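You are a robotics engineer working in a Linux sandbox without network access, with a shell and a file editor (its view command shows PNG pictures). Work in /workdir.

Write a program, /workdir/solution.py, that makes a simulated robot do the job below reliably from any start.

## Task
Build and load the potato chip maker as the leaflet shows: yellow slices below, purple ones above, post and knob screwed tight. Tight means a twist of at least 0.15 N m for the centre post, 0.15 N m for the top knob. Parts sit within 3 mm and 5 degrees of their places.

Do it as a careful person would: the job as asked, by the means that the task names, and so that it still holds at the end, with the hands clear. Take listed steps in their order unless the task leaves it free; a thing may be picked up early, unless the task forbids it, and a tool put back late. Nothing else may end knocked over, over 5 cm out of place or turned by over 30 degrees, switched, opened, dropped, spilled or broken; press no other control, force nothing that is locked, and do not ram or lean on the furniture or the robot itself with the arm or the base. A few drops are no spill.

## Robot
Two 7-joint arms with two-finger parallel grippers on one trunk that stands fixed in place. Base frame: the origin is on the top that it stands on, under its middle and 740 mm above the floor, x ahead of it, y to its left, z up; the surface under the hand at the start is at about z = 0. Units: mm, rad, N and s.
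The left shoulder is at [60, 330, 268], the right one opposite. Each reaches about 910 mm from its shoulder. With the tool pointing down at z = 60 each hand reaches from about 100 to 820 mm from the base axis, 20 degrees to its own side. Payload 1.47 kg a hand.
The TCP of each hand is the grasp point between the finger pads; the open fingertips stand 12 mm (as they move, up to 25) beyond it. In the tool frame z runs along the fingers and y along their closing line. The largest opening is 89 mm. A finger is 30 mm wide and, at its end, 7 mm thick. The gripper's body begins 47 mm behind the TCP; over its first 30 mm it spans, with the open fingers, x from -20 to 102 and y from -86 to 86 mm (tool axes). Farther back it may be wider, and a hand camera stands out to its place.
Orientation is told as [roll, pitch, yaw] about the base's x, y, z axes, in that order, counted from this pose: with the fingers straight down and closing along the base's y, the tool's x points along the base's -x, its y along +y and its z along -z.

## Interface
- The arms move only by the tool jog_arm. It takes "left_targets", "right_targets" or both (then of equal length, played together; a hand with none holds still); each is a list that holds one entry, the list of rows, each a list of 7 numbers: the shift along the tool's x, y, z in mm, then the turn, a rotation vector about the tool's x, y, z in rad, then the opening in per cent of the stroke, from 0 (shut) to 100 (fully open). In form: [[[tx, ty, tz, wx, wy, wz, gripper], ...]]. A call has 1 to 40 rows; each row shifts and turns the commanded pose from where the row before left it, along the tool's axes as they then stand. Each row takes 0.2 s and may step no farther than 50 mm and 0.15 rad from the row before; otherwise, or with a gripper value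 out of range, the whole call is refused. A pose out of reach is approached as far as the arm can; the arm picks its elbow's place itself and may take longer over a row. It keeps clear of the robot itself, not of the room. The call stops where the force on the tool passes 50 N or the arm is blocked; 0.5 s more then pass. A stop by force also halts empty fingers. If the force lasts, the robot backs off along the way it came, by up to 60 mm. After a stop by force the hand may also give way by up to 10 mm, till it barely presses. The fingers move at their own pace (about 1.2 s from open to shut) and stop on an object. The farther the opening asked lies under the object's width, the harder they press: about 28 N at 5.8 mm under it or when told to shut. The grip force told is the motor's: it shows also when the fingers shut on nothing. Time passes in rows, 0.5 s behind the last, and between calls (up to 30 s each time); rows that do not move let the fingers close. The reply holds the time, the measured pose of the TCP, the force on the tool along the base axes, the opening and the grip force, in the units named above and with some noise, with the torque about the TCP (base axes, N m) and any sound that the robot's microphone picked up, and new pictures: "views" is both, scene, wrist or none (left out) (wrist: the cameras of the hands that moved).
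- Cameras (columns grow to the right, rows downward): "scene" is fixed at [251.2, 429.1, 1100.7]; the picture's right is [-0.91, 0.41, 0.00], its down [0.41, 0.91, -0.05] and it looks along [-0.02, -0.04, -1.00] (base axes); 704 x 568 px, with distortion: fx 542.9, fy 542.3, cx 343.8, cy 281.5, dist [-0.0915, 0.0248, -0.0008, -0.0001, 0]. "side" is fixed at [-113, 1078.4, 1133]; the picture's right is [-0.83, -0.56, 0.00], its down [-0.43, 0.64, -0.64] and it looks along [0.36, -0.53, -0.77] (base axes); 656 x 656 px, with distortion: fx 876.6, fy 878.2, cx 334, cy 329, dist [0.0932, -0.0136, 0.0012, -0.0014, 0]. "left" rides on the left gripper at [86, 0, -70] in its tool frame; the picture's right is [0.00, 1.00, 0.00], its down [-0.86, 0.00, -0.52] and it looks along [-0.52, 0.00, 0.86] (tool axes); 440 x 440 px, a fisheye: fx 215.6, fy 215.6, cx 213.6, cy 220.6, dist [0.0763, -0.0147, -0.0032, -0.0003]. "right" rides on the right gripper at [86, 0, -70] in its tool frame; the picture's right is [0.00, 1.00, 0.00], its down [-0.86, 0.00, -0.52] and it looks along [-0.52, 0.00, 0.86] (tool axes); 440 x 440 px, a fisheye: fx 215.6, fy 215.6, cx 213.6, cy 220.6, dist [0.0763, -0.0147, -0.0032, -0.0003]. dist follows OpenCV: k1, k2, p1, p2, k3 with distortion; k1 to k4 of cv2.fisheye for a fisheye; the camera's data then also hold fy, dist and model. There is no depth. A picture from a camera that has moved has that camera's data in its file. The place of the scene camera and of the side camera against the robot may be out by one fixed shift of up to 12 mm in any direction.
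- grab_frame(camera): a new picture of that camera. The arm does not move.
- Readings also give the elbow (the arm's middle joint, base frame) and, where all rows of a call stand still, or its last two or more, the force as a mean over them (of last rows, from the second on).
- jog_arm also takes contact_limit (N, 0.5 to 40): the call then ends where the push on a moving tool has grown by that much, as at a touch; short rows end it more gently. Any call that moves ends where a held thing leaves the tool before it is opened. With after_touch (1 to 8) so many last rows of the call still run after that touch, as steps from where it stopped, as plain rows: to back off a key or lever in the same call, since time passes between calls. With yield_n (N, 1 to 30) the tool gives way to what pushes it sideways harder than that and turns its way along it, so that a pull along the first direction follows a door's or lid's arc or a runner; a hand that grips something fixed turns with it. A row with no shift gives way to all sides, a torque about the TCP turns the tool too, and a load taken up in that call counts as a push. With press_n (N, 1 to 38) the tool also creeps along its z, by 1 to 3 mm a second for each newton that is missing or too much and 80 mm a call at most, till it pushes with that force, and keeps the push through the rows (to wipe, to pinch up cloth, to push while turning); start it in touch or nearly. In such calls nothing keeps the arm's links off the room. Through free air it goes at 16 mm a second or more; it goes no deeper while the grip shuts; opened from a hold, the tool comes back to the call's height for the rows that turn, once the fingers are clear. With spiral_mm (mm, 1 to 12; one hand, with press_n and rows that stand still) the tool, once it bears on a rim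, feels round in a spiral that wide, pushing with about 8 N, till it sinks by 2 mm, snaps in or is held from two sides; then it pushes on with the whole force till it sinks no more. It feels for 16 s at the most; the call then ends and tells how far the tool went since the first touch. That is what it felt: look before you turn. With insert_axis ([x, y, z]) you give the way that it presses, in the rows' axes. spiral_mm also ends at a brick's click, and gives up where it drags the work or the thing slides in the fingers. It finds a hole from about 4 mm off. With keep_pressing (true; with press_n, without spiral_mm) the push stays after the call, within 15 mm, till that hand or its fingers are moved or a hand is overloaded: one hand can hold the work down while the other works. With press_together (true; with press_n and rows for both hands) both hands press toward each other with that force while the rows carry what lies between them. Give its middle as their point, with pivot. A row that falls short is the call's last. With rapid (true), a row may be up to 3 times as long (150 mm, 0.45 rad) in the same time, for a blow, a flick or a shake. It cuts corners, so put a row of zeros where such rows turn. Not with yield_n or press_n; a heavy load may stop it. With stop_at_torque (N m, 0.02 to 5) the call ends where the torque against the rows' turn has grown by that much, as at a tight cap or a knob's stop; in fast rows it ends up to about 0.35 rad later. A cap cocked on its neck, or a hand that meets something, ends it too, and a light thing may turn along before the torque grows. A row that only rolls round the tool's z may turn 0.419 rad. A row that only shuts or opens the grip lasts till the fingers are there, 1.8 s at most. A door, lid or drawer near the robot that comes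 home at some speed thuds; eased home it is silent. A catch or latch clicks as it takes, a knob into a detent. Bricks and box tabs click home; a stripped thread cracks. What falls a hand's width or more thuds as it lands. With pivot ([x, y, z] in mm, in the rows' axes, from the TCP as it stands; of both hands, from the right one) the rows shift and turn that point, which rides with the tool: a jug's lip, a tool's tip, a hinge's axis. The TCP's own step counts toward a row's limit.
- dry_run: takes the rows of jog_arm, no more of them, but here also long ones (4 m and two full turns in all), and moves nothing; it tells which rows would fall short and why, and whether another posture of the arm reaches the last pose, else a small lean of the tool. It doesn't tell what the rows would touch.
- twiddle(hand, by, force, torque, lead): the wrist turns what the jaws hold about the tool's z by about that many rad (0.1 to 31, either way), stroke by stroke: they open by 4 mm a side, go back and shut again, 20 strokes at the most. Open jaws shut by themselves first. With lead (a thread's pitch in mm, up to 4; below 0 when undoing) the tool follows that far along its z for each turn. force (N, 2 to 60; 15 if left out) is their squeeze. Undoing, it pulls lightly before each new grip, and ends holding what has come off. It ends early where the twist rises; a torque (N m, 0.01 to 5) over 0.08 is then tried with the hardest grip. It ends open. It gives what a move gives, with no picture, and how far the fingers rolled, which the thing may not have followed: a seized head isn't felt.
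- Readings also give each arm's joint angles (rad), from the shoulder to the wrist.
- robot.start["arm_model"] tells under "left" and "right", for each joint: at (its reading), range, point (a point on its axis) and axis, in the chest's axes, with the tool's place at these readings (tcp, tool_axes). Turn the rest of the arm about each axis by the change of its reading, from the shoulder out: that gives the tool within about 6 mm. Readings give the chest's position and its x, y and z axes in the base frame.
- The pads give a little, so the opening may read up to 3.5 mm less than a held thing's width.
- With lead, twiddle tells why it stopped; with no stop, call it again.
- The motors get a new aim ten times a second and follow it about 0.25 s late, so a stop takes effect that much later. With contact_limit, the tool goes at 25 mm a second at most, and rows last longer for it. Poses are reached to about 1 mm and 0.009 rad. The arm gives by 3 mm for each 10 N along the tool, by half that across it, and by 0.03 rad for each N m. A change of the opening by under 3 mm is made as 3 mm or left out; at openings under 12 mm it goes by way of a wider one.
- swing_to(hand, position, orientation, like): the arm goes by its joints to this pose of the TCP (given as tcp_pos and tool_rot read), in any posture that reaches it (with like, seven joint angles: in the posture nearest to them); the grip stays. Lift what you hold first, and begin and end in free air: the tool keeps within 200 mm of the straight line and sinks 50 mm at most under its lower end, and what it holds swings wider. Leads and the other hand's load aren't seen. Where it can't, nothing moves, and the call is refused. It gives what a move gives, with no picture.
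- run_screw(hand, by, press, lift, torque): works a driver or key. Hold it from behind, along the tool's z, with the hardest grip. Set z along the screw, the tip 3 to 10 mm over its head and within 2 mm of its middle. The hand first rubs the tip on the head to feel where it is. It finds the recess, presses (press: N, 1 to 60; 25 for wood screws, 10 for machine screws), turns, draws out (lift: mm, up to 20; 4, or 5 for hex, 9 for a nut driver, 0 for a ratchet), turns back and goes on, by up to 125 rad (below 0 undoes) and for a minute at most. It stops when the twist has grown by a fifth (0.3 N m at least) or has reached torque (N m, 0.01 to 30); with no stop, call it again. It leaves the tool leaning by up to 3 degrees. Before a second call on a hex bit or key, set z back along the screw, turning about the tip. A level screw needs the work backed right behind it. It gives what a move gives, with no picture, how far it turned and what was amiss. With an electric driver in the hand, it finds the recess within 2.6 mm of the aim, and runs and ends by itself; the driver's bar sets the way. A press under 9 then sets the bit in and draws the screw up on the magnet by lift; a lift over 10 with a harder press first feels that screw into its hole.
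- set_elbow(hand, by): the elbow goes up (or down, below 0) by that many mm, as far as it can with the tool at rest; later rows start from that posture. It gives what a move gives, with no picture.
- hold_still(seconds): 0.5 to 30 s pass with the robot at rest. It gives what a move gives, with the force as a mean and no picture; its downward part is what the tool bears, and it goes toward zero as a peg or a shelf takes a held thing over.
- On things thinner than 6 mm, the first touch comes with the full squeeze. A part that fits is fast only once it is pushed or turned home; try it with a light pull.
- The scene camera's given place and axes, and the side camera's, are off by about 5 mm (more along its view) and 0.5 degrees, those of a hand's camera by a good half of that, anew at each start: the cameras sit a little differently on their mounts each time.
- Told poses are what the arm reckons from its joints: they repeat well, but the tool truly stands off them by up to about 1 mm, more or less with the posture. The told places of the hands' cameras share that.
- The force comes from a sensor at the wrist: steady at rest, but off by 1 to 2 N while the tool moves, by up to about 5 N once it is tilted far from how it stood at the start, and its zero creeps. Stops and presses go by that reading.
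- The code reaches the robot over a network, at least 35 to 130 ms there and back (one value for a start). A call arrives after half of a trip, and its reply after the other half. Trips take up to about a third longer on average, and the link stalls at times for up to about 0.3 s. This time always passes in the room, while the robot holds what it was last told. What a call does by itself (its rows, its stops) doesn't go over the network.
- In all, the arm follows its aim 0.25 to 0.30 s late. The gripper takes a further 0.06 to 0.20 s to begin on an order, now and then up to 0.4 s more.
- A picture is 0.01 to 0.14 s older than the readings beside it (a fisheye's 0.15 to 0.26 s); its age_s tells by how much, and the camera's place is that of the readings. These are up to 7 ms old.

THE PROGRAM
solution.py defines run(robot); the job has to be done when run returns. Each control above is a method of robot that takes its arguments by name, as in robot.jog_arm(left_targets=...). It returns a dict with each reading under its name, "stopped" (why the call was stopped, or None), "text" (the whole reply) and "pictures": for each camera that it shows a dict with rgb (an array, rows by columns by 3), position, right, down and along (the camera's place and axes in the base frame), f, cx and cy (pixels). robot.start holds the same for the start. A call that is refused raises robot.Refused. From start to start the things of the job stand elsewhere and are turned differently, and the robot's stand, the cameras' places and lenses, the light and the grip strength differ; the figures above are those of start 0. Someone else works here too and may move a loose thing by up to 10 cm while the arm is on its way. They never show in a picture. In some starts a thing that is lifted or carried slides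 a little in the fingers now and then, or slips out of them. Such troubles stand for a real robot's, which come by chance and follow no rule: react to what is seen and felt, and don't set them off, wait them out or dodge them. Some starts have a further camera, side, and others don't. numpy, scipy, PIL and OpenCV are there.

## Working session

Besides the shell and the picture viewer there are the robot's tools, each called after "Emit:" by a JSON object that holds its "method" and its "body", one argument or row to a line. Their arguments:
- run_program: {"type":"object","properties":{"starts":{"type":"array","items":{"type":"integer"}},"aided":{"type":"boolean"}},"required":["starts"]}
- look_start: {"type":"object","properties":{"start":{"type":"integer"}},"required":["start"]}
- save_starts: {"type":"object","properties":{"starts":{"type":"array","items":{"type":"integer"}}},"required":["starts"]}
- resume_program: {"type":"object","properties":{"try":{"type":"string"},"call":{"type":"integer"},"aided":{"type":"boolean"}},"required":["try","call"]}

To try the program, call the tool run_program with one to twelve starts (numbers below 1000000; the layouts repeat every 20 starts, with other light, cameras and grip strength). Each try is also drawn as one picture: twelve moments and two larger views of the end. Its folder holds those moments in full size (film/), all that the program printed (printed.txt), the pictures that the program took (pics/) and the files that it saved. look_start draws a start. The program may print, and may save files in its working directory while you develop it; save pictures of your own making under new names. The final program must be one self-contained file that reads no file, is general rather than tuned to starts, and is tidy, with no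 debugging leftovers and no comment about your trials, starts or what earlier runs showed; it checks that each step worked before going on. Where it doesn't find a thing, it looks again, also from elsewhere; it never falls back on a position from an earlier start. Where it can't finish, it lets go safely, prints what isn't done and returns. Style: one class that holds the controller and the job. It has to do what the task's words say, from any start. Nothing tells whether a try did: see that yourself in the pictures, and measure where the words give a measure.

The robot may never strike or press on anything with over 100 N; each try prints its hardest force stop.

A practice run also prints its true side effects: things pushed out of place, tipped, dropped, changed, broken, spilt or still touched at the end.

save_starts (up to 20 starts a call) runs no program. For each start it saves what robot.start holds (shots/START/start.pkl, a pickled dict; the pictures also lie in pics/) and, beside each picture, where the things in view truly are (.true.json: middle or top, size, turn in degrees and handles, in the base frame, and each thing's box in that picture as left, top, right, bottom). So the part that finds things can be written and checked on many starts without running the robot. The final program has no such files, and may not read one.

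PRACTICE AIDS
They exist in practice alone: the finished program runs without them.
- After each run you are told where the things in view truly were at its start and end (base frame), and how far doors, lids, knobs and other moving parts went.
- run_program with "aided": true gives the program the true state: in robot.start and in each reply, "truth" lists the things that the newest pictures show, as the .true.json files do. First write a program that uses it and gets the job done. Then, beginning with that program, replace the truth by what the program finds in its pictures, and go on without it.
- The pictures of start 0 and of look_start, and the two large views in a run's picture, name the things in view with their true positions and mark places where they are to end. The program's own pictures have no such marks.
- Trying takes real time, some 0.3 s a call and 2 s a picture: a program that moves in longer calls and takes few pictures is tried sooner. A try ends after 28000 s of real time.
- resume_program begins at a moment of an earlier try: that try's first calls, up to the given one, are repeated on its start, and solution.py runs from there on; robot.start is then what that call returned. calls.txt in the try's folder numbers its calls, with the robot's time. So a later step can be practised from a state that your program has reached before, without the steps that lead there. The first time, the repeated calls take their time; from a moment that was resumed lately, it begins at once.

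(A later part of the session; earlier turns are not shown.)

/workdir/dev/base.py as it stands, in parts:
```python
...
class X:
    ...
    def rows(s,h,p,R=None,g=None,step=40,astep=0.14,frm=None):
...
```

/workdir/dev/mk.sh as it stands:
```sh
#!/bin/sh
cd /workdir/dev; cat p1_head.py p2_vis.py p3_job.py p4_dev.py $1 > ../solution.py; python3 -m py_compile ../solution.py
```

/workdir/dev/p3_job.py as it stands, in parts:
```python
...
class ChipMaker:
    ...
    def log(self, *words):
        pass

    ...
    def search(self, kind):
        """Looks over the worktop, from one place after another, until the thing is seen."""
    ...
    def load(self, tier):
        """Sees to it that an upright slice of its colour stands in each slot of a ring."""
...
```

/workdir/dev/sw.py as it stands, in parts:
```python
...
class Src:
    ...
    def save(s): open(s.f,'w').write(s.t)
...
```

View /workdir/runs/046_start312/film.png

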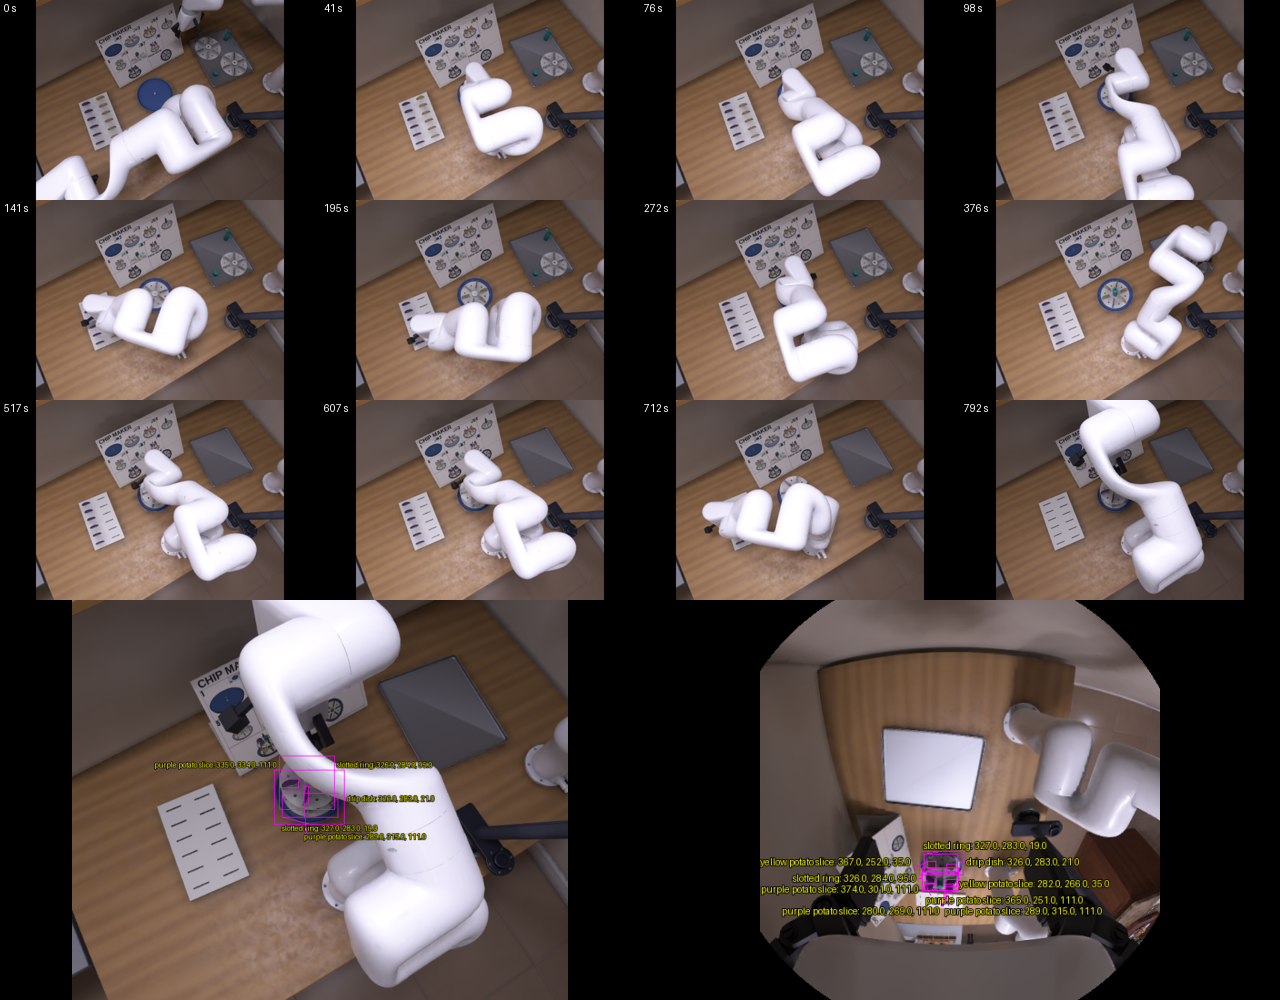

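```bash
cd /workdir; cmp solution.py dev/final_v2.py && echo same; ls runs/046_start312 runs/046_start312/film; tail -5 runs/046_start312/calls.txt | cut -c1-250; grep -i torque runs/046_start312/calls.txt | tail -3 | cut -c1-400
```

```text
same
runs/046_start312:
calls.txt
film
film.png
pics
printed.txt
solution.py

runs/046_start312/film:
00_0s.png
01_41s.png
02_76s.png
03_98s.png
04_141s.png
05_195s.png
06_272s.png
07_376s.png
08_517s.png
09_607s.png
10_712s.png
11_792s.png
509 785.6 s swing_to
510 786.4 s jog_arm
511 788.9 s swing_to
512 789.8 s swing_to
513 791.7 s swing_to
```

```bash
cd /workdir; python3 - <<'EOF'
import glob,pickle,numpy as np
for d in sorted(glob.glob('runs/04[345]_*')):
    fs=sorted(glob.glob(d+'/c*.pkl'),key=lambda f:int(f.split('/c')[-1][:-4]))
    T=pickle.load(open(fs[-1],'rb'))['truth']
    print(d[5:], {n:[t['tilt'] for t in T if n in t['name']] for n in ('yellow','purple','ring','knob')})
print([t for t in T if 'knob' in t['name']])
EOF
ls runs/047_start409/pics | wc -l; ls runs/047_start409/pics | grep png | tr '\n' ' '; tail -8 runs/047_start401/calls.txt
```

```text
043_start100 {'yellow': [8, 8, 8, 8, 8, 143], 'purple': [8, 8, 6, 8, 8, 8], 'ring': [0, 0], 'knob': []}
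043_start103 {'yellow': [8, 8, 8, 8, 22, 23], 'purple': [7, 8, 8, 8, 8, 23], 'ring': [0, 0], 'knob': []}
043_start106 {'yellow': [8, 8, 7, 24, 8, 23], 'purple': [8, 8, 6, 6, 37, 8], 'ring': [0, 0], 'knob': []}
043_start111 {'yellow': [37, 23, 8, 8, 8, 82], 'purple': [22, 8, 8, 7, 90, 23], 'ring': [0, 0], 'knob': []}
043_start114 {'yellow': [23, 8, 8, 8, 113, 8], 'purple': [22, 8, 8, 8, 8, 173], 'ring': [0, 0], 'knob': []}
043_start117 {'yellow': [8, 8, 8, 143, 12, 8], 'purple': [8, 8, 8, 8, 143, 11], 'ring': [0, 0], 'knob': []}
043_start308 {'yellow': [37, 8, 8, 143, 8, 98], 'purple': [19, 8, 8, 8, 157, 8], 'ring': [0, 0], 'knob': []}
043_start309 {'yellow': [8, 70, 8, 8, 37, 113], 'purple': [8, 8, 8, 7, 8, 8], 'ring': [0, 0], 'knob': []}
044_start106 {'yellow': [8, 8, 8, 8, 23, 113], 'purple': [8, 8, 7, 7, 23, 127], 'ring': [0, 0], 'knob': []}
044_start117 {'yellow': [7, 6, 8, 8, 8, 37], 'purple': [8, 8, 8, 23, 8, 8], 'ring': [0, 0], 'knob': []}
044_start212 {'yellow': [8, 8, 8, 8, 8, 8], 'purple': [7, 8, 8, 8, 67, 8], 'ring': [0, 0], 'knob': []}
044_start215 {'yellow': [8, 8, 8, 8, 8, 98], 'purple': [8, 8, 8, 8, 8, 129], 'ring': [0, 0], 'knob': []}
044_start219 {'yellow': [8, 8, 8, 8, 8, 8], 'purple': [8, 8, 8, 8, 8, 53], 'ring': [0, 0], 'knob': []}
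044_start302 {'yellow': [23, 22, 8, 8, 8, 8], 'purple': [37, 23, 8, 8, 157, 23], 'ring': [0, 0], 'knob': []}
044_start305 {'yellow': [8, 8, 8, 8, 143, 8], 'purple': [8, 8, 8, 8, 8, 23], 'ring': [0, 0], 'knob': []}
044_start308 {'yellow': [23, 8, 8, 8, 9, 90], 'purple': [5, 5, 5, 5, 5, 5], 'ring': [0, 0], 'knob': []}
045_start201 {'yellow': [8, 8, 8, 8, 67, 8], 'purple': [8, 8, 8, 8, 143, 8], 'ring': [0, 0], 'knob': []}
045_start204 {'yellow': [23, 8, 8, 8, 7, 37], 'purple': [6, 8, 7, 8, 8, 8], 'ring': [0, 0], 'knob': []}
045_start207 {'yellow': [8, 8, 8, 8, 23, 8], 'purple': [38, 23, 8, 8, 82, 8], 'ring': [0, 0], 'knob': []}
045_start210 {'yellow': [8, 8, 8, 8, 127, 22], 'purple': [8, 8, 8, 8, 8, 8], 'ring': [0, 0], 'knob': []}
045_start213 {'yellow': [37, 8, 8, 8, 172, 23], 'purple': [8, 8, 8, 8, 54, 8], 'ring': [0, 0], 'knob': []}
045_start216 {'yellow': [8, 8, 8, 9, 159, 8], 'purple': [7, 8, 8, 8, 53, 8], 'ring': [0, 0], 'knob': []}
045_start218 {'yellow': [37, 8, 8, 8, 23, 53], 'purple': [23, 8, 8, 8, 8, 8], 'ring': [0, 0], 'knob': []}
045_start308 {'yellow': [37, 12, 8, 8, 8, 8], 'purple': [20, 8, 8, 8, 8, 8], 'ring': [0, 0], 'knob': []}
[]
128
000_left.png 000_right.png 000_scene.png 000_side.png 001_left.png 002_right.png 009_left.png 013_left.png 026_left.png 037_left.png 038_left.png 042_left.png 044_left.png 048_left.png 062_left.png 072_left.png 085_left.png 096_left.png 106_left.png 119_left.png 132_left.png 144_left.png 157_left.png 167_left.png 176_left.png 188_left.png 197_right.png 201_right.png 205_right.png 216_right.png 227_right.png 230_right.png 232_right.png 287_right.png 291_right.png 294_right.png 296_right.png 305_left.png 317_left.png 328_left.png 332_left.png 336_left.png 348_left.png 357_left.png 363_left.png 377_right.png 380_right.png 382_right.png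 474_right.png 477_right.png 484_left.png 487_left.png 499_left.png 508_left.png 516_left.png 528_left.png 538_left.png 550_left.png 561_left.png 571_left.png 579_left.png 591_left.png 602_left.png 609_left.png 516 811.2 s jog_arm
517 812.6 s jog_arm
518 814.1 s jog_arm
519 815.6 s swing_to
520 817.4 s jog_arm
521 820.3 s swing_to
522 821.2 s swing_to
523 823.1 s swing_to
```

```bash
cd /workdir; python3 - <<'EOF'
import glob,pickle,numpy as np,re
for d in ['runs/043_start117','runs/045_start308','runs/045_start216']:
    print('==',d)
    fs=sorted(glob.glob(d+'/c*.pkl'),key=lambda f:int(f.split('/c')[-1][:-4]))
    T=pickle.load(open(fs[-1],'rb'))['truth']
    odd=[t for t in T if 'slice' in t['name'] and 9<=t['tilt']<=13]
    last={}
    for f in fs:
        for t in pickle.load(open(f,'rb')).get('truth') or []:
            for i,o in enumerate(odd):
                if t['name']==o['name'] and np.linalg.norm(np.subtract(t['centre'],o['centre']))<8:
                    key=(t['tilt'],)
                    if last.get(i)!=key: print('  ',f[-8:],t['name'],t['centre'],t['yaw'],t['tilt']); last[i]=key
    for l in open(d+'/log.txt'):
        if re.search('righting|STEP (screw|put_ring)',l) or ('leans' in l and 'None' not in l): print('  ',l.strip()[:120])
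EOF
grep -c righting runs/04[345]_*/log.txt | tr '\n' ' '
```

```text
== runs/043_start117
   c158.pkl yellow potato slice [318.0, -121.0, 35.0] -27.0 8
   c327.pkl yellow potato slice [318.0, -119.0, 35.0] -26.0 12
   c581.pkl yellow potato slice [317.0, -122.0, 35.0] -27.0 8
   c723.pkl yellow potato slice [316.0, -125.0, 35.0] -27.0 12
   c892.pkl purple potato slice [322.0, -173.0, 111.0] 34.0 11
   [2 2.2] STEP put_ring 0
   [552 832.3] leans [0.105, 0.0, 0.122, 0.017, 0.017, -0.004]
   [552 832.3] righting 0 0
   [567 850.1] righting 0 2
   [581 867.7] leans [-0.017, -0.009, 0.009, 0.013, 0.013, -0.004]
   [581 867.7] STEP screw_on post
   [673 1024.9] leans [-0.017, -0.022, -0.017, 0.004, 0.017, 0.022]
   [673 1024.9] STEP put_ring 1
   [697 1058.7] STEP screw_on knob
   [1114 1705.7] leans [-0.009, -0.013, 0.0, 0.026, -0.009, -0.004]
== runs/045_start308
   c350.pkl yellow potato slice [369.0, 31.0, 35.0] 39.0 8
   c540.pkl yellow potato slice [366.0, 35.0, 35.0] 39.0 12
   [2 1.8] STEP put_ring 0
   [367 566.1] leans [-0.017, -0.004, 0.017, 0.022, 0.009, -0.022]
   [367 566.1] STEP screw_on post
   [471 744.8] leans [-0.022, -0.013, 0.022, 0.022, 0.013, -0.017]
   [471 744.8] STEP put_ring 1
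   [502 790.5] STEP screw_on knob
   [804 1294.2] leans [-0.017, 0.004, 0.004, 0.017, 0.004, 0.0]
== runs/045_start216
   c226.pkl yellow potato slice [244.0, 337.0, 35.0] 145.0 10
   c359.pkl yellow potato slice [244.0, 338.0, 35.0] 144.0 9
   [2 1.7] STEP put_ring 0
   [281 412.9] leans [0.022, 0.004, -0.017, -0.022, -0.013, 0.004]
   [281 412.9] STEP screw_on post
   [363 555.9] leans [0.017, 0.0, -0.022, -0.013, -0.013, 0.017]
   [363 555.9] STEP put_ring 1
   [389 591.3] STEP screw_on knob
   [691 1058.5] leans [-0.004, -0.013, -0.009, 0.0, 0.009, 0.013]
runs/043_start100/log.txt:0 runs/043_start103/log.txt:0 runs/043_start106/log.txt:0 runs/043_start111/log.txt:1 runs/043_start114/log.txt:0 runs/043_start117/log.txt:2 runs/043_start308/log.txt:0 runs/043_start309/log.txt:0 runs/044_start106/log.txt:0 runs/044_start117/log.txt:0 runs/044_start212/log.txt:1 runs/044_start215/log.txt:0 runs/044_start219/log.txt:1 runs/044_start302/log.txt:0 runs/044_start305/log.txt:0 runs/044_start308/log.txt:0 runs/045_start201/log.txt:2 runs/045_start204/log.txt:1 runs/045_start207/log.txt:0 runs/045_start210/log.txt:3 runs/045_start213/log.txt:0 runs/045_start216/log.txt:0 runs/045_start218/log.txt:2 runs/045_start308/log.txt:0 
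```

```bash
cd /workdir; python3 - <<'EOF'
from PIL import Image, ImageDraw
n=['348_left','363_left','377_right','474_right','477_right','484_left','499_left','609_left']
im=Image.new('RGB',(1760,880))
for i,k in enumerate(n):
    p=Image.open(f'runs/047_start409/pics/{k}.png').convert('RGB'); ImageDraw.Draw(p).text((5,5),k,fill='yellow'); im.paste(p,(i%4*440,i//4*440))
im.save('/tmp/m409.png')
EOF
```

```text
(no output)
```

View /tmp/m409.png

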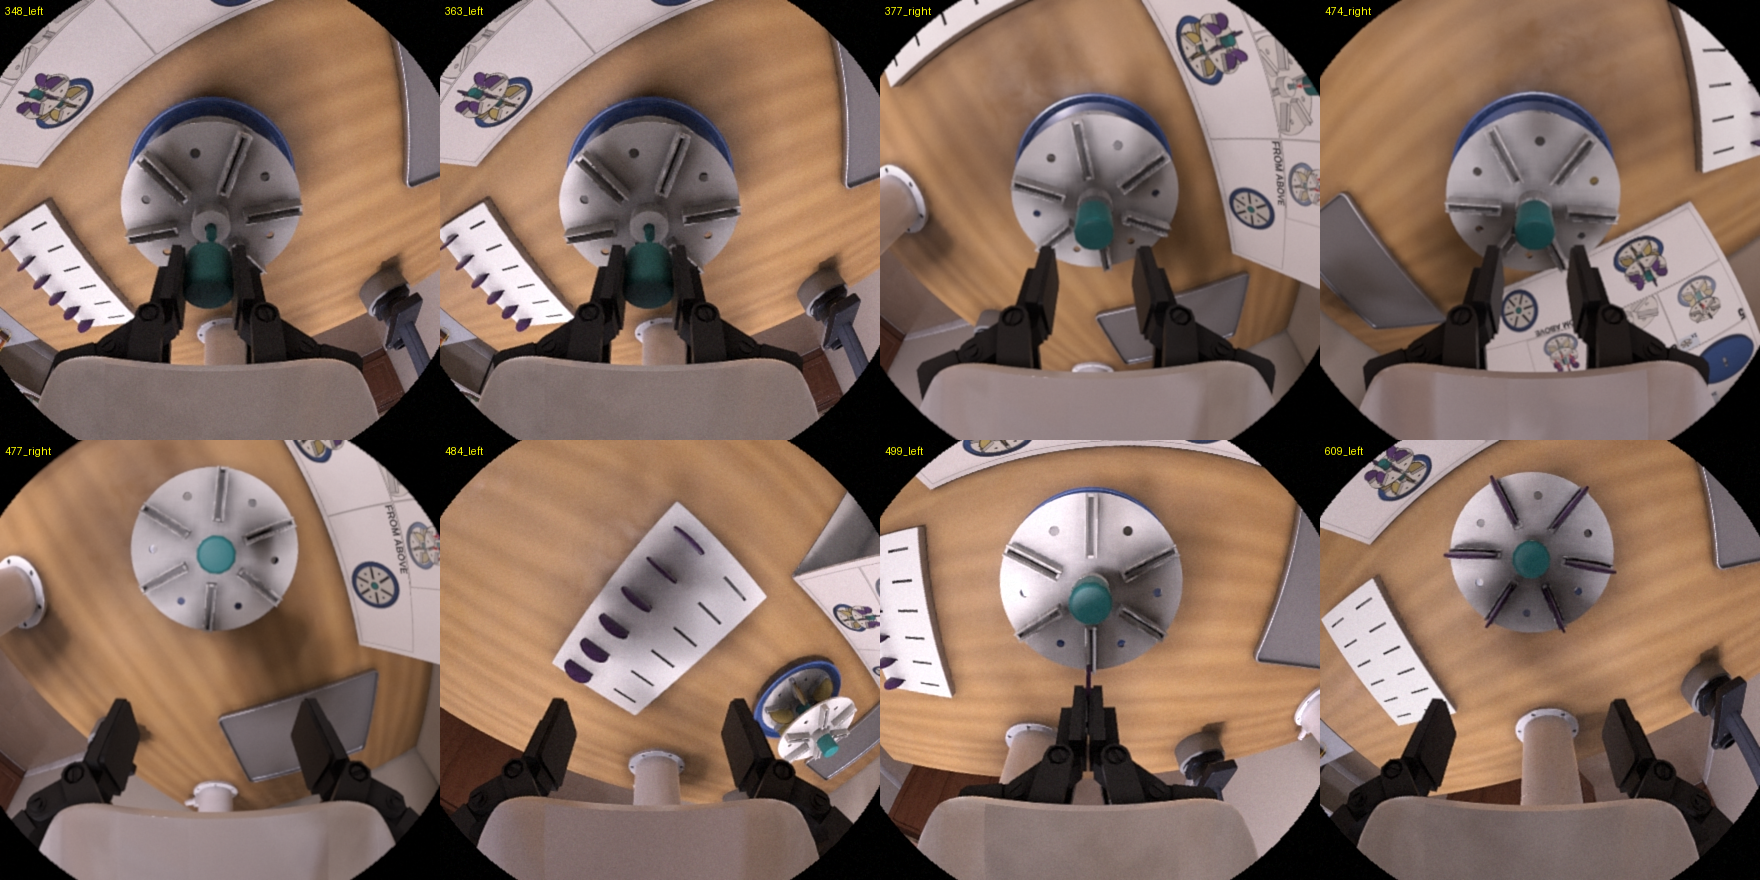

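```bash
cd /workdir; python3 - <<'EOF'
import glob,pickle,numpy as np,re
for d,a,b,c in [('runs/043_start117',670,735,[317,-123,35]),('runs/045_start308',468,548,[367,33,35])]:
    print('==',d); rows=[]
    for f in glob.glob(d+'/c*.pkl'):
        n=int(f.split('/c')[-1][:-4])
        if a<=n<=b:
            T=pickle.load(open(f,'rb')).get('truth') or []
            rows.append((n,'   truth '+str([(t['name'][:6],t['centre'],t['yaw'],t['tilt']) for t in T if np.linalg.norm(np.subtract(t['centre'],c))<8 or 'dish' in t['name']])))
    for l in open(d+'/log.txt'):
        m=re.match(r'\[(\d+) ',l)
        if m and a<=int(m[1])<=b: rows.append((int(m[1]),l.strip()[:190]))
    for n,r in sorted(rows,key=lambda r:r[0]): print(n,r)
EOF
```

```text
== runs/043_start117
673    truth [('drip d', [363.0, -145.0, 21.0], -93.0, 0), ('yellow', [318.0, -122.0, 35.0], -26.0, 8)]
673 [673 1024.9] see ring 0 [ 363.4 -144.4   10.8] 33.6 1.0 0.7
673 [673 1024.9] leans [-0.017, -0.022, -0.017, 0.004, 0.017, 0.022]
673 [673 1024.9] STEP put_ring 1
676    truth [('drip d', [363.0, -145.0, 21.0], -93.0, 0), ('yellow', [318.0, -122.0, 35.0], -26.0, 8)]
676 [676 1029.3] search ring [(array([ 362.7, -485.2,    3. ]), 1.0, 0.68)]
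679    truth [('drip d', [363.0, -145.0, 21.0], -93.0, 0), ('yellow', [318.0, -122.0, 35.0], -26.0, 8)]
679 [679 1034.4] confirm ring [ 364.  -485.8    5. ] -23.2 0.84 0.89
682 [682 1038.5] grab ring right miss [-0.4  0.2  0.6] [-0.464, -0.014, -0.01, 2.714, 0.002, 0.438, 0.45]
683 [683 1039.8] width 28.7 24.3 [0.4, -0.8, -0.1]
688    truth [('drip d', [363.0, -145.0, 21.0], -93.0, 0), ('yellow', [318.0, -122.0, 35.0], -26.0, 8)]
688 [688 1045.9] in hand ring [ 0.2 -0.2 -0.1] [-0.1  0.1 -0.4] 0.68 0.91
688 [688 1045.9] confirm dish [ 363.3 -145.9    0. ] 0.0 0.31 0.98
691 [691 1051.1]   jog_arm {'stopped': "stopped in row 14 (right hand): the force on the tool changed by as much as was asked"}
692 [692 1052.6]   jog_arm {'stopped': "stopped in row 3 (right hand): the force on the tool changed by as much as was asked"}
692 [692 1052.6] lower 2.11 0.0 [ 0.04 -0.35 -2.11]
692 [692 1052.6] slip on 1.11 [ 0.03 -0.35 -1.11] [0.5, -0.5, -0.1]
697    truth [('drip d', [363.0, -145.0, 21.0], -93.0, 0), ('yellow', [318.0, -122.0, 35.0], -26.0, 8)]
697 [697 1058.7] see ring 1 [ 363.5 -145.4   86.9] 36.5 1.0 0.8
697 [697 1058.7] leans [None, None, None, None, None, None]
697 [697 1058.7] STEP screw_on knob
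700    truth [('drip d', [363.0, -145.0, 21.0], -93.0, 0), ('yellow', [318.0, -122.0, 35.0], -26.0, 8)]
704    truth [('drip d', [363.0, -145.0, 21.0], -93.0, 0), ('yellow', [318.0, -122.0, 35.0], -26.0, 8)]
704 [704 1068.5] confirm knob [ 195.2 -466.1    4.1] 0.0 1.0 0.94
709 [709 1073.9] grab knob right miss [-0.2  1.  -0.2] [-0.824, -0.335, -0.005, 3.0, 0.068, 0.716, 0.161]
710 [710 1075.5] width 28.0 24.8 [0.2, -0.7, -0.1]
715    truth [('drip d', [363.0, -145.0, 21.0], -93.0, 0), ('yellow', [318.0, -122.0, 35.0], -26.0, 8)]
715 [715 1081.9] in hand knob [-0.4 -0.1 -0.3] [ 0.1 -2.3  0. ] 0.52 0.9
715 [715 1081.9] see ring 1 [ 363.7 -146.    86.8] 36.6 0.82 0.87
717 [717 1085.4]   jog_arm {'stopped': "stopped in row 9 (right hand): the force on the tool changed by as much as was asked"}
718 [718 1086.9]   jog_arm {'stopped': "stopped in row 5 (right hand): the force on the tool changed by as much as was asked"}
718 [718 1086.9] lower 8.29 0.1 [-2.19 -1.11 -7.9 ]
718 [718 1086.9] slip on 7.19 [-1.96 -1.12 -6.93] [0.1, 0.5, 0.5]
723    truth [('drip d', [362.0, -146.0, 21.0], -92.0, 0), ('yellow', [316.0, -125.0, 35.0], -27.0, 12)]
723 [723 1092.4] confirm dish [ 363. -146.    0.] 0.0 1.0 0.98
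723 [723 1092.4] stands [ 362.69 -145.8   110.97] 1.0 0.89
726    truth [('drip d', [362.0, -146.0, 21.0], -92.0, 0), ('yellow', [316.0, -125.0, 35.0], -27.0, 12)]
728    truth [('drip d', [362.0, -146.0, 21.0], -92.0, 0), ('yellow', [316.0, -125.0, 35.0], -27.0, 12)]
731 [731 1107.7] stroke 3.15 [ 362.93 -145.24  124.75] [-0.5, -0.4, 2.9] [0.05, 0.08, 0.02]
== runs/045_start308
471    truth [('drip d', [330.0, 0.0, 21.0], 87.0, 0), ('yellow', [368.0, 32.0, 35.0], 40.0, 8)]
471 [471 744.8] see ring 0 [330.   -0.   10.6] 39.9 1.0 0.8
471 [471 744.8] leans [-0.022, -0.013, 0.022, 0.022, 0.013, -0.017]
471 [471 744.8] STEP put_ring 1
479    truth [('drip d', [330.0, 0.0, 21.0], 87.0, 0), ('yellow', [368.0, 32.0, 35.0], 40.0, 8)]
481    truth [('drip d', [330.0, 0.0, 21.0], 87.0, 0), ('yellow', [368.0, 32.0, 35.0], 40.0, 8)]
481 [481 762.9] search ring [(array([ 378.4, -277.4,    3.5]), 1.0, 0.74)]
484    truth [('drip d', [330.0, 0.0, 21.0], 87.0, 0), ('yellow', [368.0, 32.0, 35.0], 40.0, 8)]
484 [484 767.0] confirm ring [ 379.  -278.1    4.5] -27.2 0.85 0.91
486 [486 770.1] grab ring right miss [-0.3  0.6  0.4] [0.15, -0.063, 0.012, 2.777, 0.0, 0.426, 0.112]
487 [487 771.5] width 29.9 27.7 [-0.6, -0.1, -0.1]
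492    truth [('drip d', [330.0, 0.0, 21.0], 87.0, 0), ('yellow', [368.0, 32.0, 35.0], 40.0, 8)]
492 [492 777.3] in hand ring [ 0.3 -0.1 -0.3] [-0.1  0.  -0.1] 0.74 0.89
492 [492 777.3] confirm dish [329.4  -1.2   0. ] 0.0 0.33 1.0
497 [497 784.5] slip on 0.11 [ 0.99 -0.06 -0.1 ] [-0.8, -0.2, 0.4]
502    truth [('drip d', [330.0, 0.0, 21.0], 87.0, 0), ('yellow', [368.0, 32.0, 35.0], 40.0, 8)]
502 [502 790.5] see ring 1 [328.8   0.3  86.2] 42.7 1.0 0.77
502 [502 790.5] leans [None, None, None, None, None, None]
502 [502 790.5] STEP screw_on knob
510    truth [('drip d', [330.0, 0.0, 21.0], 87.0, 0), ('yellow', [368.0, 32.0, 35.0], 40.0, 8)]
514    truth [('drip d', [330.0, 0.0, 21.0], 87.0, 0), ('yellow', [368.0, 32.0, 35.0], 40.0, 8)]
514 [514 812.7] confirm knob [ 213.6 -246.4    4.6] 0.0 1.0 0.97
517 [517 816.7] grab knob left miss [-0.8  0.9  0.2] [1.276, 0.667, 0.044, 1.682, -0.038, 0.799, 0.286]
518 [518 818.4] width 27.5 27.9 [0.2, -0.3, 0.2]
523    truth [('drip d', [330.0, 0.0, 21.0], 87.0, 0), ('yellow', [368.0, 32.0, 35.0], 40.0, 8)]
523 [523 825.9] in hand knob [-1.1 -0.   0.8] [ 0.1 -0.1  0. ] 0.46 0.98
523 [523 825.9] see ring 1 [329.4   0.3  86.5] 43.0 0.69 0.89
528 [528 832.3]   jog_arm {'stopped': "stopped in row 8 (left hand): the force on the tool changed by as much as was asked"}
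529 [529 833.8]   jog_arm {'stopped': "stopped in row 4 (left hand): the force on the tool changed by as much as was asked"}
529 [529 833.8] lower 10.66 2.0 [ 0.24 -0.36 -8.66]
530 [530 835.5]   jog_arm {'stopped': "stopped in row 5 (left hand): the force on the tool changed by as much as was asked"}
530 [530 835.5] lower 8.66 0.3 [ 0.02 -0.38 -8.36]
530 [530 835.5] slip on 7.36 [ 0.02 -0.37 -7.36] [0.1, -0.7, 0.8]
540    truth [('drip d', [329.0, 0.0, 21.0], 87.0, 0), ('yellow', [366.0, 35.0, 35.0], 39.0, 12)]
540 [540 852.5] confirm dish [328.6  -0.3   0. ] 0.0 1.0 1.0
540 [540 852.5] stands [328.58  -0.34 109.98] 1.0 0.91
543    truth [('drip d', [329.0, 0.0, 21.0], 87.0, 0), ('yellow', [366.0, 35.0, 35.0], 39.0, 12)]
545    truth [('drip d', [329.0, 0.0, 21.0], 87.0, 0), ('yellow', [366.0, 35.0, 35.0], 39.0, 12)]
548 [548 868.2] stroke 3.14 [329.11   0.12 125.05] [-1.1, 0.5, 2.8] [-0.26, -0.04, 0.02]
```

```bash
cd /workdir; python3 - <<'EOF'
import glob,re,numpy as np
w=lambda a:(a+30)%60-30
out=[]
for d in sorted(glob.glob('runs/0[34]*/log.txt')):
    L=open(d).read().splitlines(); step=None; low=None; ups=[]; after=None; strokes=[]
    for l in L:
        if 'STEP' in l: step=l.split('STEP ')[1]
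        m=re.search(r'see ring (\d) \[.*\] (-?[\d.]+)',l)
        if m:
            if m[1]=='0': low=float(m[2])
            elif step!='load 1': ups.append(float(m[2]))
            elif after is None: after=float(m[2])
        if step=='screw_on knob' and 'stroke' in l: strokes.append(float(l.split('stroke ')[1].split()[0]))
    if after is not None and low is not None and ups: out.append((round(w(after-low),1),round(w(ups[-1]-low),1),d[5:-8],strokes[-4:]))
for o in sorted(out)[:6]+sorted(out)[-4:]: print(o)
print(len(out), np.percentile([o[0] for o in out],[5,25,50,75,95]), np.percentile([o[0]-o[1] for o in out],[0,5,25,50,75,95,100]))
EOF
awk 'NR>=335 && NR<=440' runs/047_start409/calls.txt | awk '{printf "%s:%s ", $1, $2} END{print ""}' | cut -c1-1500; cat runs/047_start409/pics/377_right.json | tr -d ' \n' | cut -c1-500
```

```text
(-5.2, 1.1, '030_start87', [3.14, 1.98, 1.27, 0.01])
(-2.8, 3.0, '044_start106', [3.15, 1.98, 1.4, 0.18])
(-2.5, 3.3, '037_start308', [3.15, 1.98, 1.27, 0.02])
(-2.2, 2.7, '037_start114', [3.15, 1.98, 1.24, 0.01])
(-1.9, 3.5, '045_start201', [3.15, 1.98, 1.13, 0.02])
(-1.7, 2.7, '043_start309', [3.15, 1.98, 1.36, 0.18])
(2.3, 3.1, '043_start308', [3.15, 1.97, 1.23, 0.02])
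(2.6, 2.6, '031_start256', [3.14, 1.98, 1.35, 0.02])
(2.6, 3.6, '045_start204', [3.15, 1.98, 1.17, 0.03])
(3.1, 3.4, '031_start243', [3.14, 1.98, 1.28, 0.05])
41 [-2.5 -0.4  0.7  1.7  2.6] [-6.3 -5.8 -3.6 -2.5 -1.7 -0.8  0. ]
335:526.3 336:529.1 337:530.0 338:530.9 339:531.7 340:533.4 341:538.2 342:539.7 343:542.3 344:543.1 345:544.8 346:549.4 347:550.7 348:553.5 349:554.3 350:555.2 351:556.8 352:561.5 353:562.9 354:565.6 355:566.4 356:568.1 357:572.7 358:574.0 359:576.5 360:577.3 361:578.1 362:579.0 363:580.6 364:585.3 365:586.8 366:589.2 367:590.1 368:591.5 369:596.2 370:597.4 371:599.9 372:600.8 373:601.6 374:602.5 375:603.4 376:605.1 377:609.7 378:611.6 379:614.0 380:614.9 381:616.4 382:621.1 383:622.5 384:625.0 385:625.8 386:626.7 387:627.5 388:628.4 389:630.1 390:634.7 391:636.2 392:638.6 393:639.5 394:640.9 395:645.6 396:647.0 397:649.5 398:650.3 399:652.0 400:656.6 401:658.1 402:660.5 403:661.4 404:662.8 405:671.5 406:673.4 407:675.8 408:676.7 409:677.7 410:678.6 411:679.4 412:681.1 413:689.0 414:690.2 415:692.7 416:693.5 417:694.4 418:695.2 419:696.9 420:698.8 421:700.3 422:701.8 423:702.6 424:704.1 425:706.5 426:707.3 427:710.2 428:711.8 429:713.7 430:715.6 431:716.6 432:719.2 433:720.9 434:723.7 435:725.5 436:726.4 437:727.6 438:728.5 439:729.3 440:730.2 
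{"position":[400.0,268.7,262.4],"right":[0.8706,-0.4921,-0.0047],"down":[-0.4192,-0.7467,0.5164],"along":[-0.2576,-0.4476,-0.8563],"f":215.6,"cx":213.6,"cy":220.6,"fy":215.6,"dist":[0.0763,-0.0147,-0.0032,-0.0003],"model":"fisheye","age_s":0.178}
```

```bash
cd /workdir/dev; cat res.py; ls ../runs/045_start308/s*.pkl | tr '\n' ' '; cd ..; python3 - <<'EOF'
import glob,re,numpy as np
for d in sorted(glob.glob('runs/04[345]*/log.txt')):
    step=None; o=[]
    for l in open(d):
        if 'STEP' in l: step=l.split('STEP ')[1].strip()
        if step=='screw_on knob':
            if 'in hand knob' in l: o.append(re.sub(r'\s+',' ',l.split('knob')[1]).strip())
            if 'see ring' in l: a=np.array(re.search(r'1 \[(.*?)\]',l)[1].split(),float)
            if 'slip on' in l: o.append('| '+re.sub(r'\s+',' ',l.split('slip on')[1].split('] [')[0])+']')
            if 'stands' in l: b=np.array(re.search(r'stands \[(.*?)\]',l)[1].split(),float); o.append(str((b-a).round(1))); break
    print(d[5:-8],*o)
EOF
```

```text
# res.py run call "step what" [nsteps] [extra hook file defining dev_more(job)]
import sys,base64,os
run,call,step=sys.argv[1:4]; n=int(sys.argv[4]) if len(sys.argv)>4 else 99
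blob=base64.b64encode(open(f'/workdir/runs/{run}/s{int(call):03d}.pkl','rb').read()).decode()
t=f'''
def dev_hook(job):
    import base64
    job.__dict__.update(pickle.loads(base64.b64decode("{blob}")))
    plan=job.plan(); i=[f"{{p[-2].__name__}} {{p[-1]}}" for p in plan].index("{step}")
    job.plan=lambda: plan[i:i+{n}]
    if 'dev_more' in globals(): dev_more(job)
'''+(open(sys.argv[5]).read() if len(sys.argv)>5 else '')
open('/workdir/dev/_res.py','w').write(t); os.system('/workdir/dev/mk.sh _res.py')
../runs/045_start308/s000.pkl ../runs/045_start308/s001.pkl ../runs/045_start308/s002.pkl ../runs/045_start308/s036.pkl ../runs/045_start308/s060.pkl ../runs/045_start308/s122.pkl ../runs/045_start308/s208.pkl ../runs/045_start308/s227.pkl ../runs/045_start308/s276.pkl ../runs/045_start308/s292.pkl ../runs/045_start308/s308.pkl ../runs/045_start308/s319.pkl ../runs/045_start308/s344.pkl ../runs/045_start308/s361.pkl ../runs/045_start308/s367.pkl ../runs/045_start308/s467.pkl ../runs/045_start308/s471.pkl ../runs/045_start308/s502.pkl ../runs/045_start308/s632.pkl ../runs/045_start308/s652.pkl ../runs/045_start308/s678.pkl ../runs/045_start308/s692.pkl ../runs/045_start308/s723.pkl ../runs/045_start308/s742.pkl ../runs/045_start308/s760.pkl ../runs/045_start308/s779.pkl ../runs/045_start308/s799.pkl ../runs/045_start308/s804.pkl ../runs/045_start308/s807.pkl 043_start100 [-0.4 -0.1 3.6] [ 0. 0.2 -0. ] 0.49 0.76 |  10.8 [ -0.23 -0.02 -10.8 ] [ 0.4 -0. -0.6] [ 0. -0.1 0. ] 0.49 0.85 |  12.0 [ 0.56 0.35 -12. ] [ 0.4 0. -0.6] [-0. -0.2 -0. ] 0.48 0.82 |  12.0 [ 0.86 0.28 -12. ] [ 0.5 0. -0.7] [-0. -0.2 -0. ] 0.48 0.82 |  5.9 [-0.86 0.44 -5.9 ] [-0.5  0.3 24. ]
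043_start103 [-0.6 0. 0.2] [0. 0.2 0. ] 0.46 0.79 |  10.99 [ -0.17 -0.58 -10.99] [ 0.5 -0. -1. ] [-0. -0.1 0. ] 0.45 0.88 |  11.99 [ -0.51 -0.35 -11.99] [ 0.6 -0. -1.1] [-0. 0. 0.] 0.45 0.83 |  6.29 [ 0.28 -0.47 -6.28] [-1.6 -0.2 23.4]
043_start106 [ 0.7 0. -0.8] [-0. -1.5 -0. ] 0.49 0.96 |  7.39 [-1.6 -0.36 -7.22] [ 0.5  1.5 23.1]
043_start111 [-0.3 0. -1. ] [ 0. 0. -0.] 0.46 1.0 |  5.43 [-0.69 -0.79 -5.43] [ 0.3  0.5 25.1]
043_start114 [ 0.3 0. -0.4] [ 0. -0.2 -0. ] 0.45 1.0 |  5.97 [-0.18 0.21 -5.97] [ 0.7 -0.7 23.9]
043_start117 [-0.4 -0.1 -0.3] [ 0.1 -2.3 0. ] 0.52 0.9 |  7.19 [-1.96 -1.12 -6.93] [-1.   0.2 24.2]
043_start308 [-0.6 -0. 0. ] [ 0.1 0.1 -0. ] 0.44 0.98 |  6.81 [ 0.68 0.08 -6.81] [-0.5 -1.2 23.6]
043_start309 [ 0. -0. -0.7] [ 0. -0.4 0. ] 0.46 0.98 |  5.51 [-1.18 0.39 -5.51] [-0.7 -0.5 24.3]
044_start106 [ 0.9 -0.1 -1. ] [ 0.1 -1.4 -0. ] 0.51 0.96 |  7.13 [-2.46 0.63 -6.72] [ 0.3  0.  23.3]
044_start117 [-0.1 -0. 0.1] [ 0. -2.5 -0. ] 0.54 0.92 |  7.67 [-1.89 0.04 -7.43] [ 0.1 -0.4 23.9]
044_start212 [0.4 0. 0.6] [-0. -0.3 0. ] 0.46 0.77 |  12.42 [ -0.66 0.19 -12.42] [-0.9 0. 1.9] [-0. -0.1 0. ] 0.47 0.84 |  13.62 [ -0.08 -0.11 -13.62] [ 0.2 -0. 0.8] [ 0. -0.4 -0. ] 0.46 0.81 |  11.72 [ -0.39 -0.08 -11.72] [-0.6 0. 1.7] [0. 0.1 0. ] 0.47 0.77 |  12.32 [ -0.11 0.55 -12.32] [0.4 0. 0.7] [-0. -0.2 -0. ] 0.46 0.81 |  13.52 [ 0.12 -0.09 -13.52] [ 0.6 -0. 0.6] [-0. -0.1 -0. ] 0.46 0.72 |  7.92 [-0.63 -0.52 -7.92] [-1.5  0.3 24.4]
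044_start215 [ 0.8 -0. -1.3] [-0. 0. 0.] 0.45 0.88 |  10.36 [ -0.31 0.61 -10.36] [ 0.7 -0. -1.2] [-0. 0.1 -0. ] 0.45 0.93 |  12.76 [ 0.91 -0.31 -12.76] [ 0.8 -0. -1.3] [-0. -0.1 0. ] 0.45 0.83 |  6.36 [-1.11 -0.8 -6.37] [-1.4 -0.5 24.2]
044_start219 [-0.4 -0. -0.3] [ 0. -0.6 0. ] 0.47 0.82 |  11.87 [ -0.36 -0.26 -11.87] [-0.5 -0. -0.2] [ 0. -0.9 0. ] 0.47 0.93 |  13.07 [ -0.11 -0.69 -13.08] [-0.4 0. -0.4] [ 0. -0.8 0. ] 0.47 0.82 |  11.37 [ 0.18 0.09 -11.37] [-0.5 0. -0.3] [ 0. -0.8 0. ] 0.47 0.91 |  11.97 [ 0.03 0.25 -11.97] [-0.5 -0. -0.2] [ 0. -0.8 -0. ] 0.47 0.89 |  11.87 [ 0.11 -0.8 -11.88] [-0.7 -0. -0.1] [ 0. -0.8 0. ] 0.47 0.86 |  6.87 [-0.37 0.33 -6.87] [-0.6  0.5 25. ]
044_start302 [ 0.8 -0. -1.8] [ 0.1 -1.6 -0. ] 0.53 0.86 |  6.93 [-3.3 -0.6 -6.18] [-0.9 -0.4 23.3]
044_start305 [-0. 0. -0.1] [-0. -0.5 0. ] 0.46 0.91 |  7.32 [ 0.74 -0.53 -7.32] [-0.5  0.6 24.3]
044_start308
045_start201 [-1. 0. -0.1] [ 0. -0.2 0. ] 0.47 0.86 |  9.39 [-0.42 -0.04 -9.39] [-0.3 -0.  24.5]
045_start204 [-0.1 -0. -0.6] [ 0. -0.5 -0. ] 0.45 1.0 |  5.4 [-0.36 -0.64 -5.4 ] [ 1.  -0.6 24.3]
045_start207 [ 0.2 0. -1.1] [-0. -1.3 -0. ] 0.51 0.98 |  6.26 [-2.48 0.19 -5.84] [-1.   0.  23.6]
045_start210 [ 0.5 -0. -1.6] [0. 0.1 0. ] 0.43 0.88 |  10.68 [ -0.14 0.3 -10.68] [ 0.5 -0. -1.5] [0. 0.1 0. ] 0.43 0.85 |  11.18 [ -0.17 0.31 -11.18] [ 0.4 -0. -1.5] [ 0. 0.1 -0. ] 0.43 0.9 |  6.08 [ 0.41 -0.74 -6.09] [-0.4 -1.1 23.9]
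045_start213 [-0. -0. -0.5] [ 0. -0.4 0. ] 0.44 0.9 |  11.04 [ 0.1 0.01 -11.04] [-0. -0. -0.5] [ 0. -0.2 -0. ] 0.44 0.88 |  12.64 [ 0.46 0.19 -12.63] [-0.1 -0. -0.5] [ 0. -0.2 -0. ] 0.44 0.88 |  6.44 [-0.77 -0.32 -6.44] [-1.9  0.6 24.2]
045_start216 [-0.7 -0. 0.3] [0. 0.3 0. ] 0.47 0.89 |  7.16 [ 0.43 -0.24 -7.16] [-0.6  0.5 23.6]
045_start218 [ 0.7 -0. 1. ] [ 0. -0.2 -0. ] 0.45 0.93 |  8.99 [ 0.27 0.81 -8.99] [ 0.3 -0.6 24. ]
045_start308 [-1.1 -0. 0.8] [ 0.1 -0.1 0. ] 0.46 0.98 |  7.36 [ 0.02 -0.37 -7.36] [-0.8 -0.6 23.5]
```

```bash
cd /workdir; ls; ls dev | head -80; cmp solution.py dev/final_v2.py && echo same; wc -l solution.py
```

```text
__pycache__
dev
pics
runs
shots
solution.py
start0
v
_e.py
_h.py
_h2.py
_res.py
ba.pkl
ba.py
base.py
cam.py
drag.py
e1.py
e2.py
e3.py
e4.py
ed1.py
ed2.py
ed3.py
ed4.py
ed5.py
ed6.py
ev.sh
final.py
final_v1.py
final_v2.py
fing.py
h_drop.py
h_pinch.py
h_rim.py
inh.py
lat.py
lib.py
mk.sh
p1_head.py
p2_v1.bak
p2_v2.bak
p2_v4.bak
p2_vis.py
p3_job.py
p3_v1.bak
p3_v2.bak
p3_v3.bak
p3_v4.bak
p3_v5.bak
p3_v6.bak
p4_dev.py
res.py
sheet.py
sl.py
stray.py
strokes.py
sw.py
t1.py
t10.py
t11.py
t12.py
t13.py
t14.py
t2.py
t20.py
t21.py
t22.py
t23.py
t24.py
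t25.py
t26.py
t27.py
t3.py
t4.py
t5.py
t6.py
t7.py
t8.py
t9.py
w1.py
x1.py
x2.py
x3.py
x4.py
same
1541 solution.py
```

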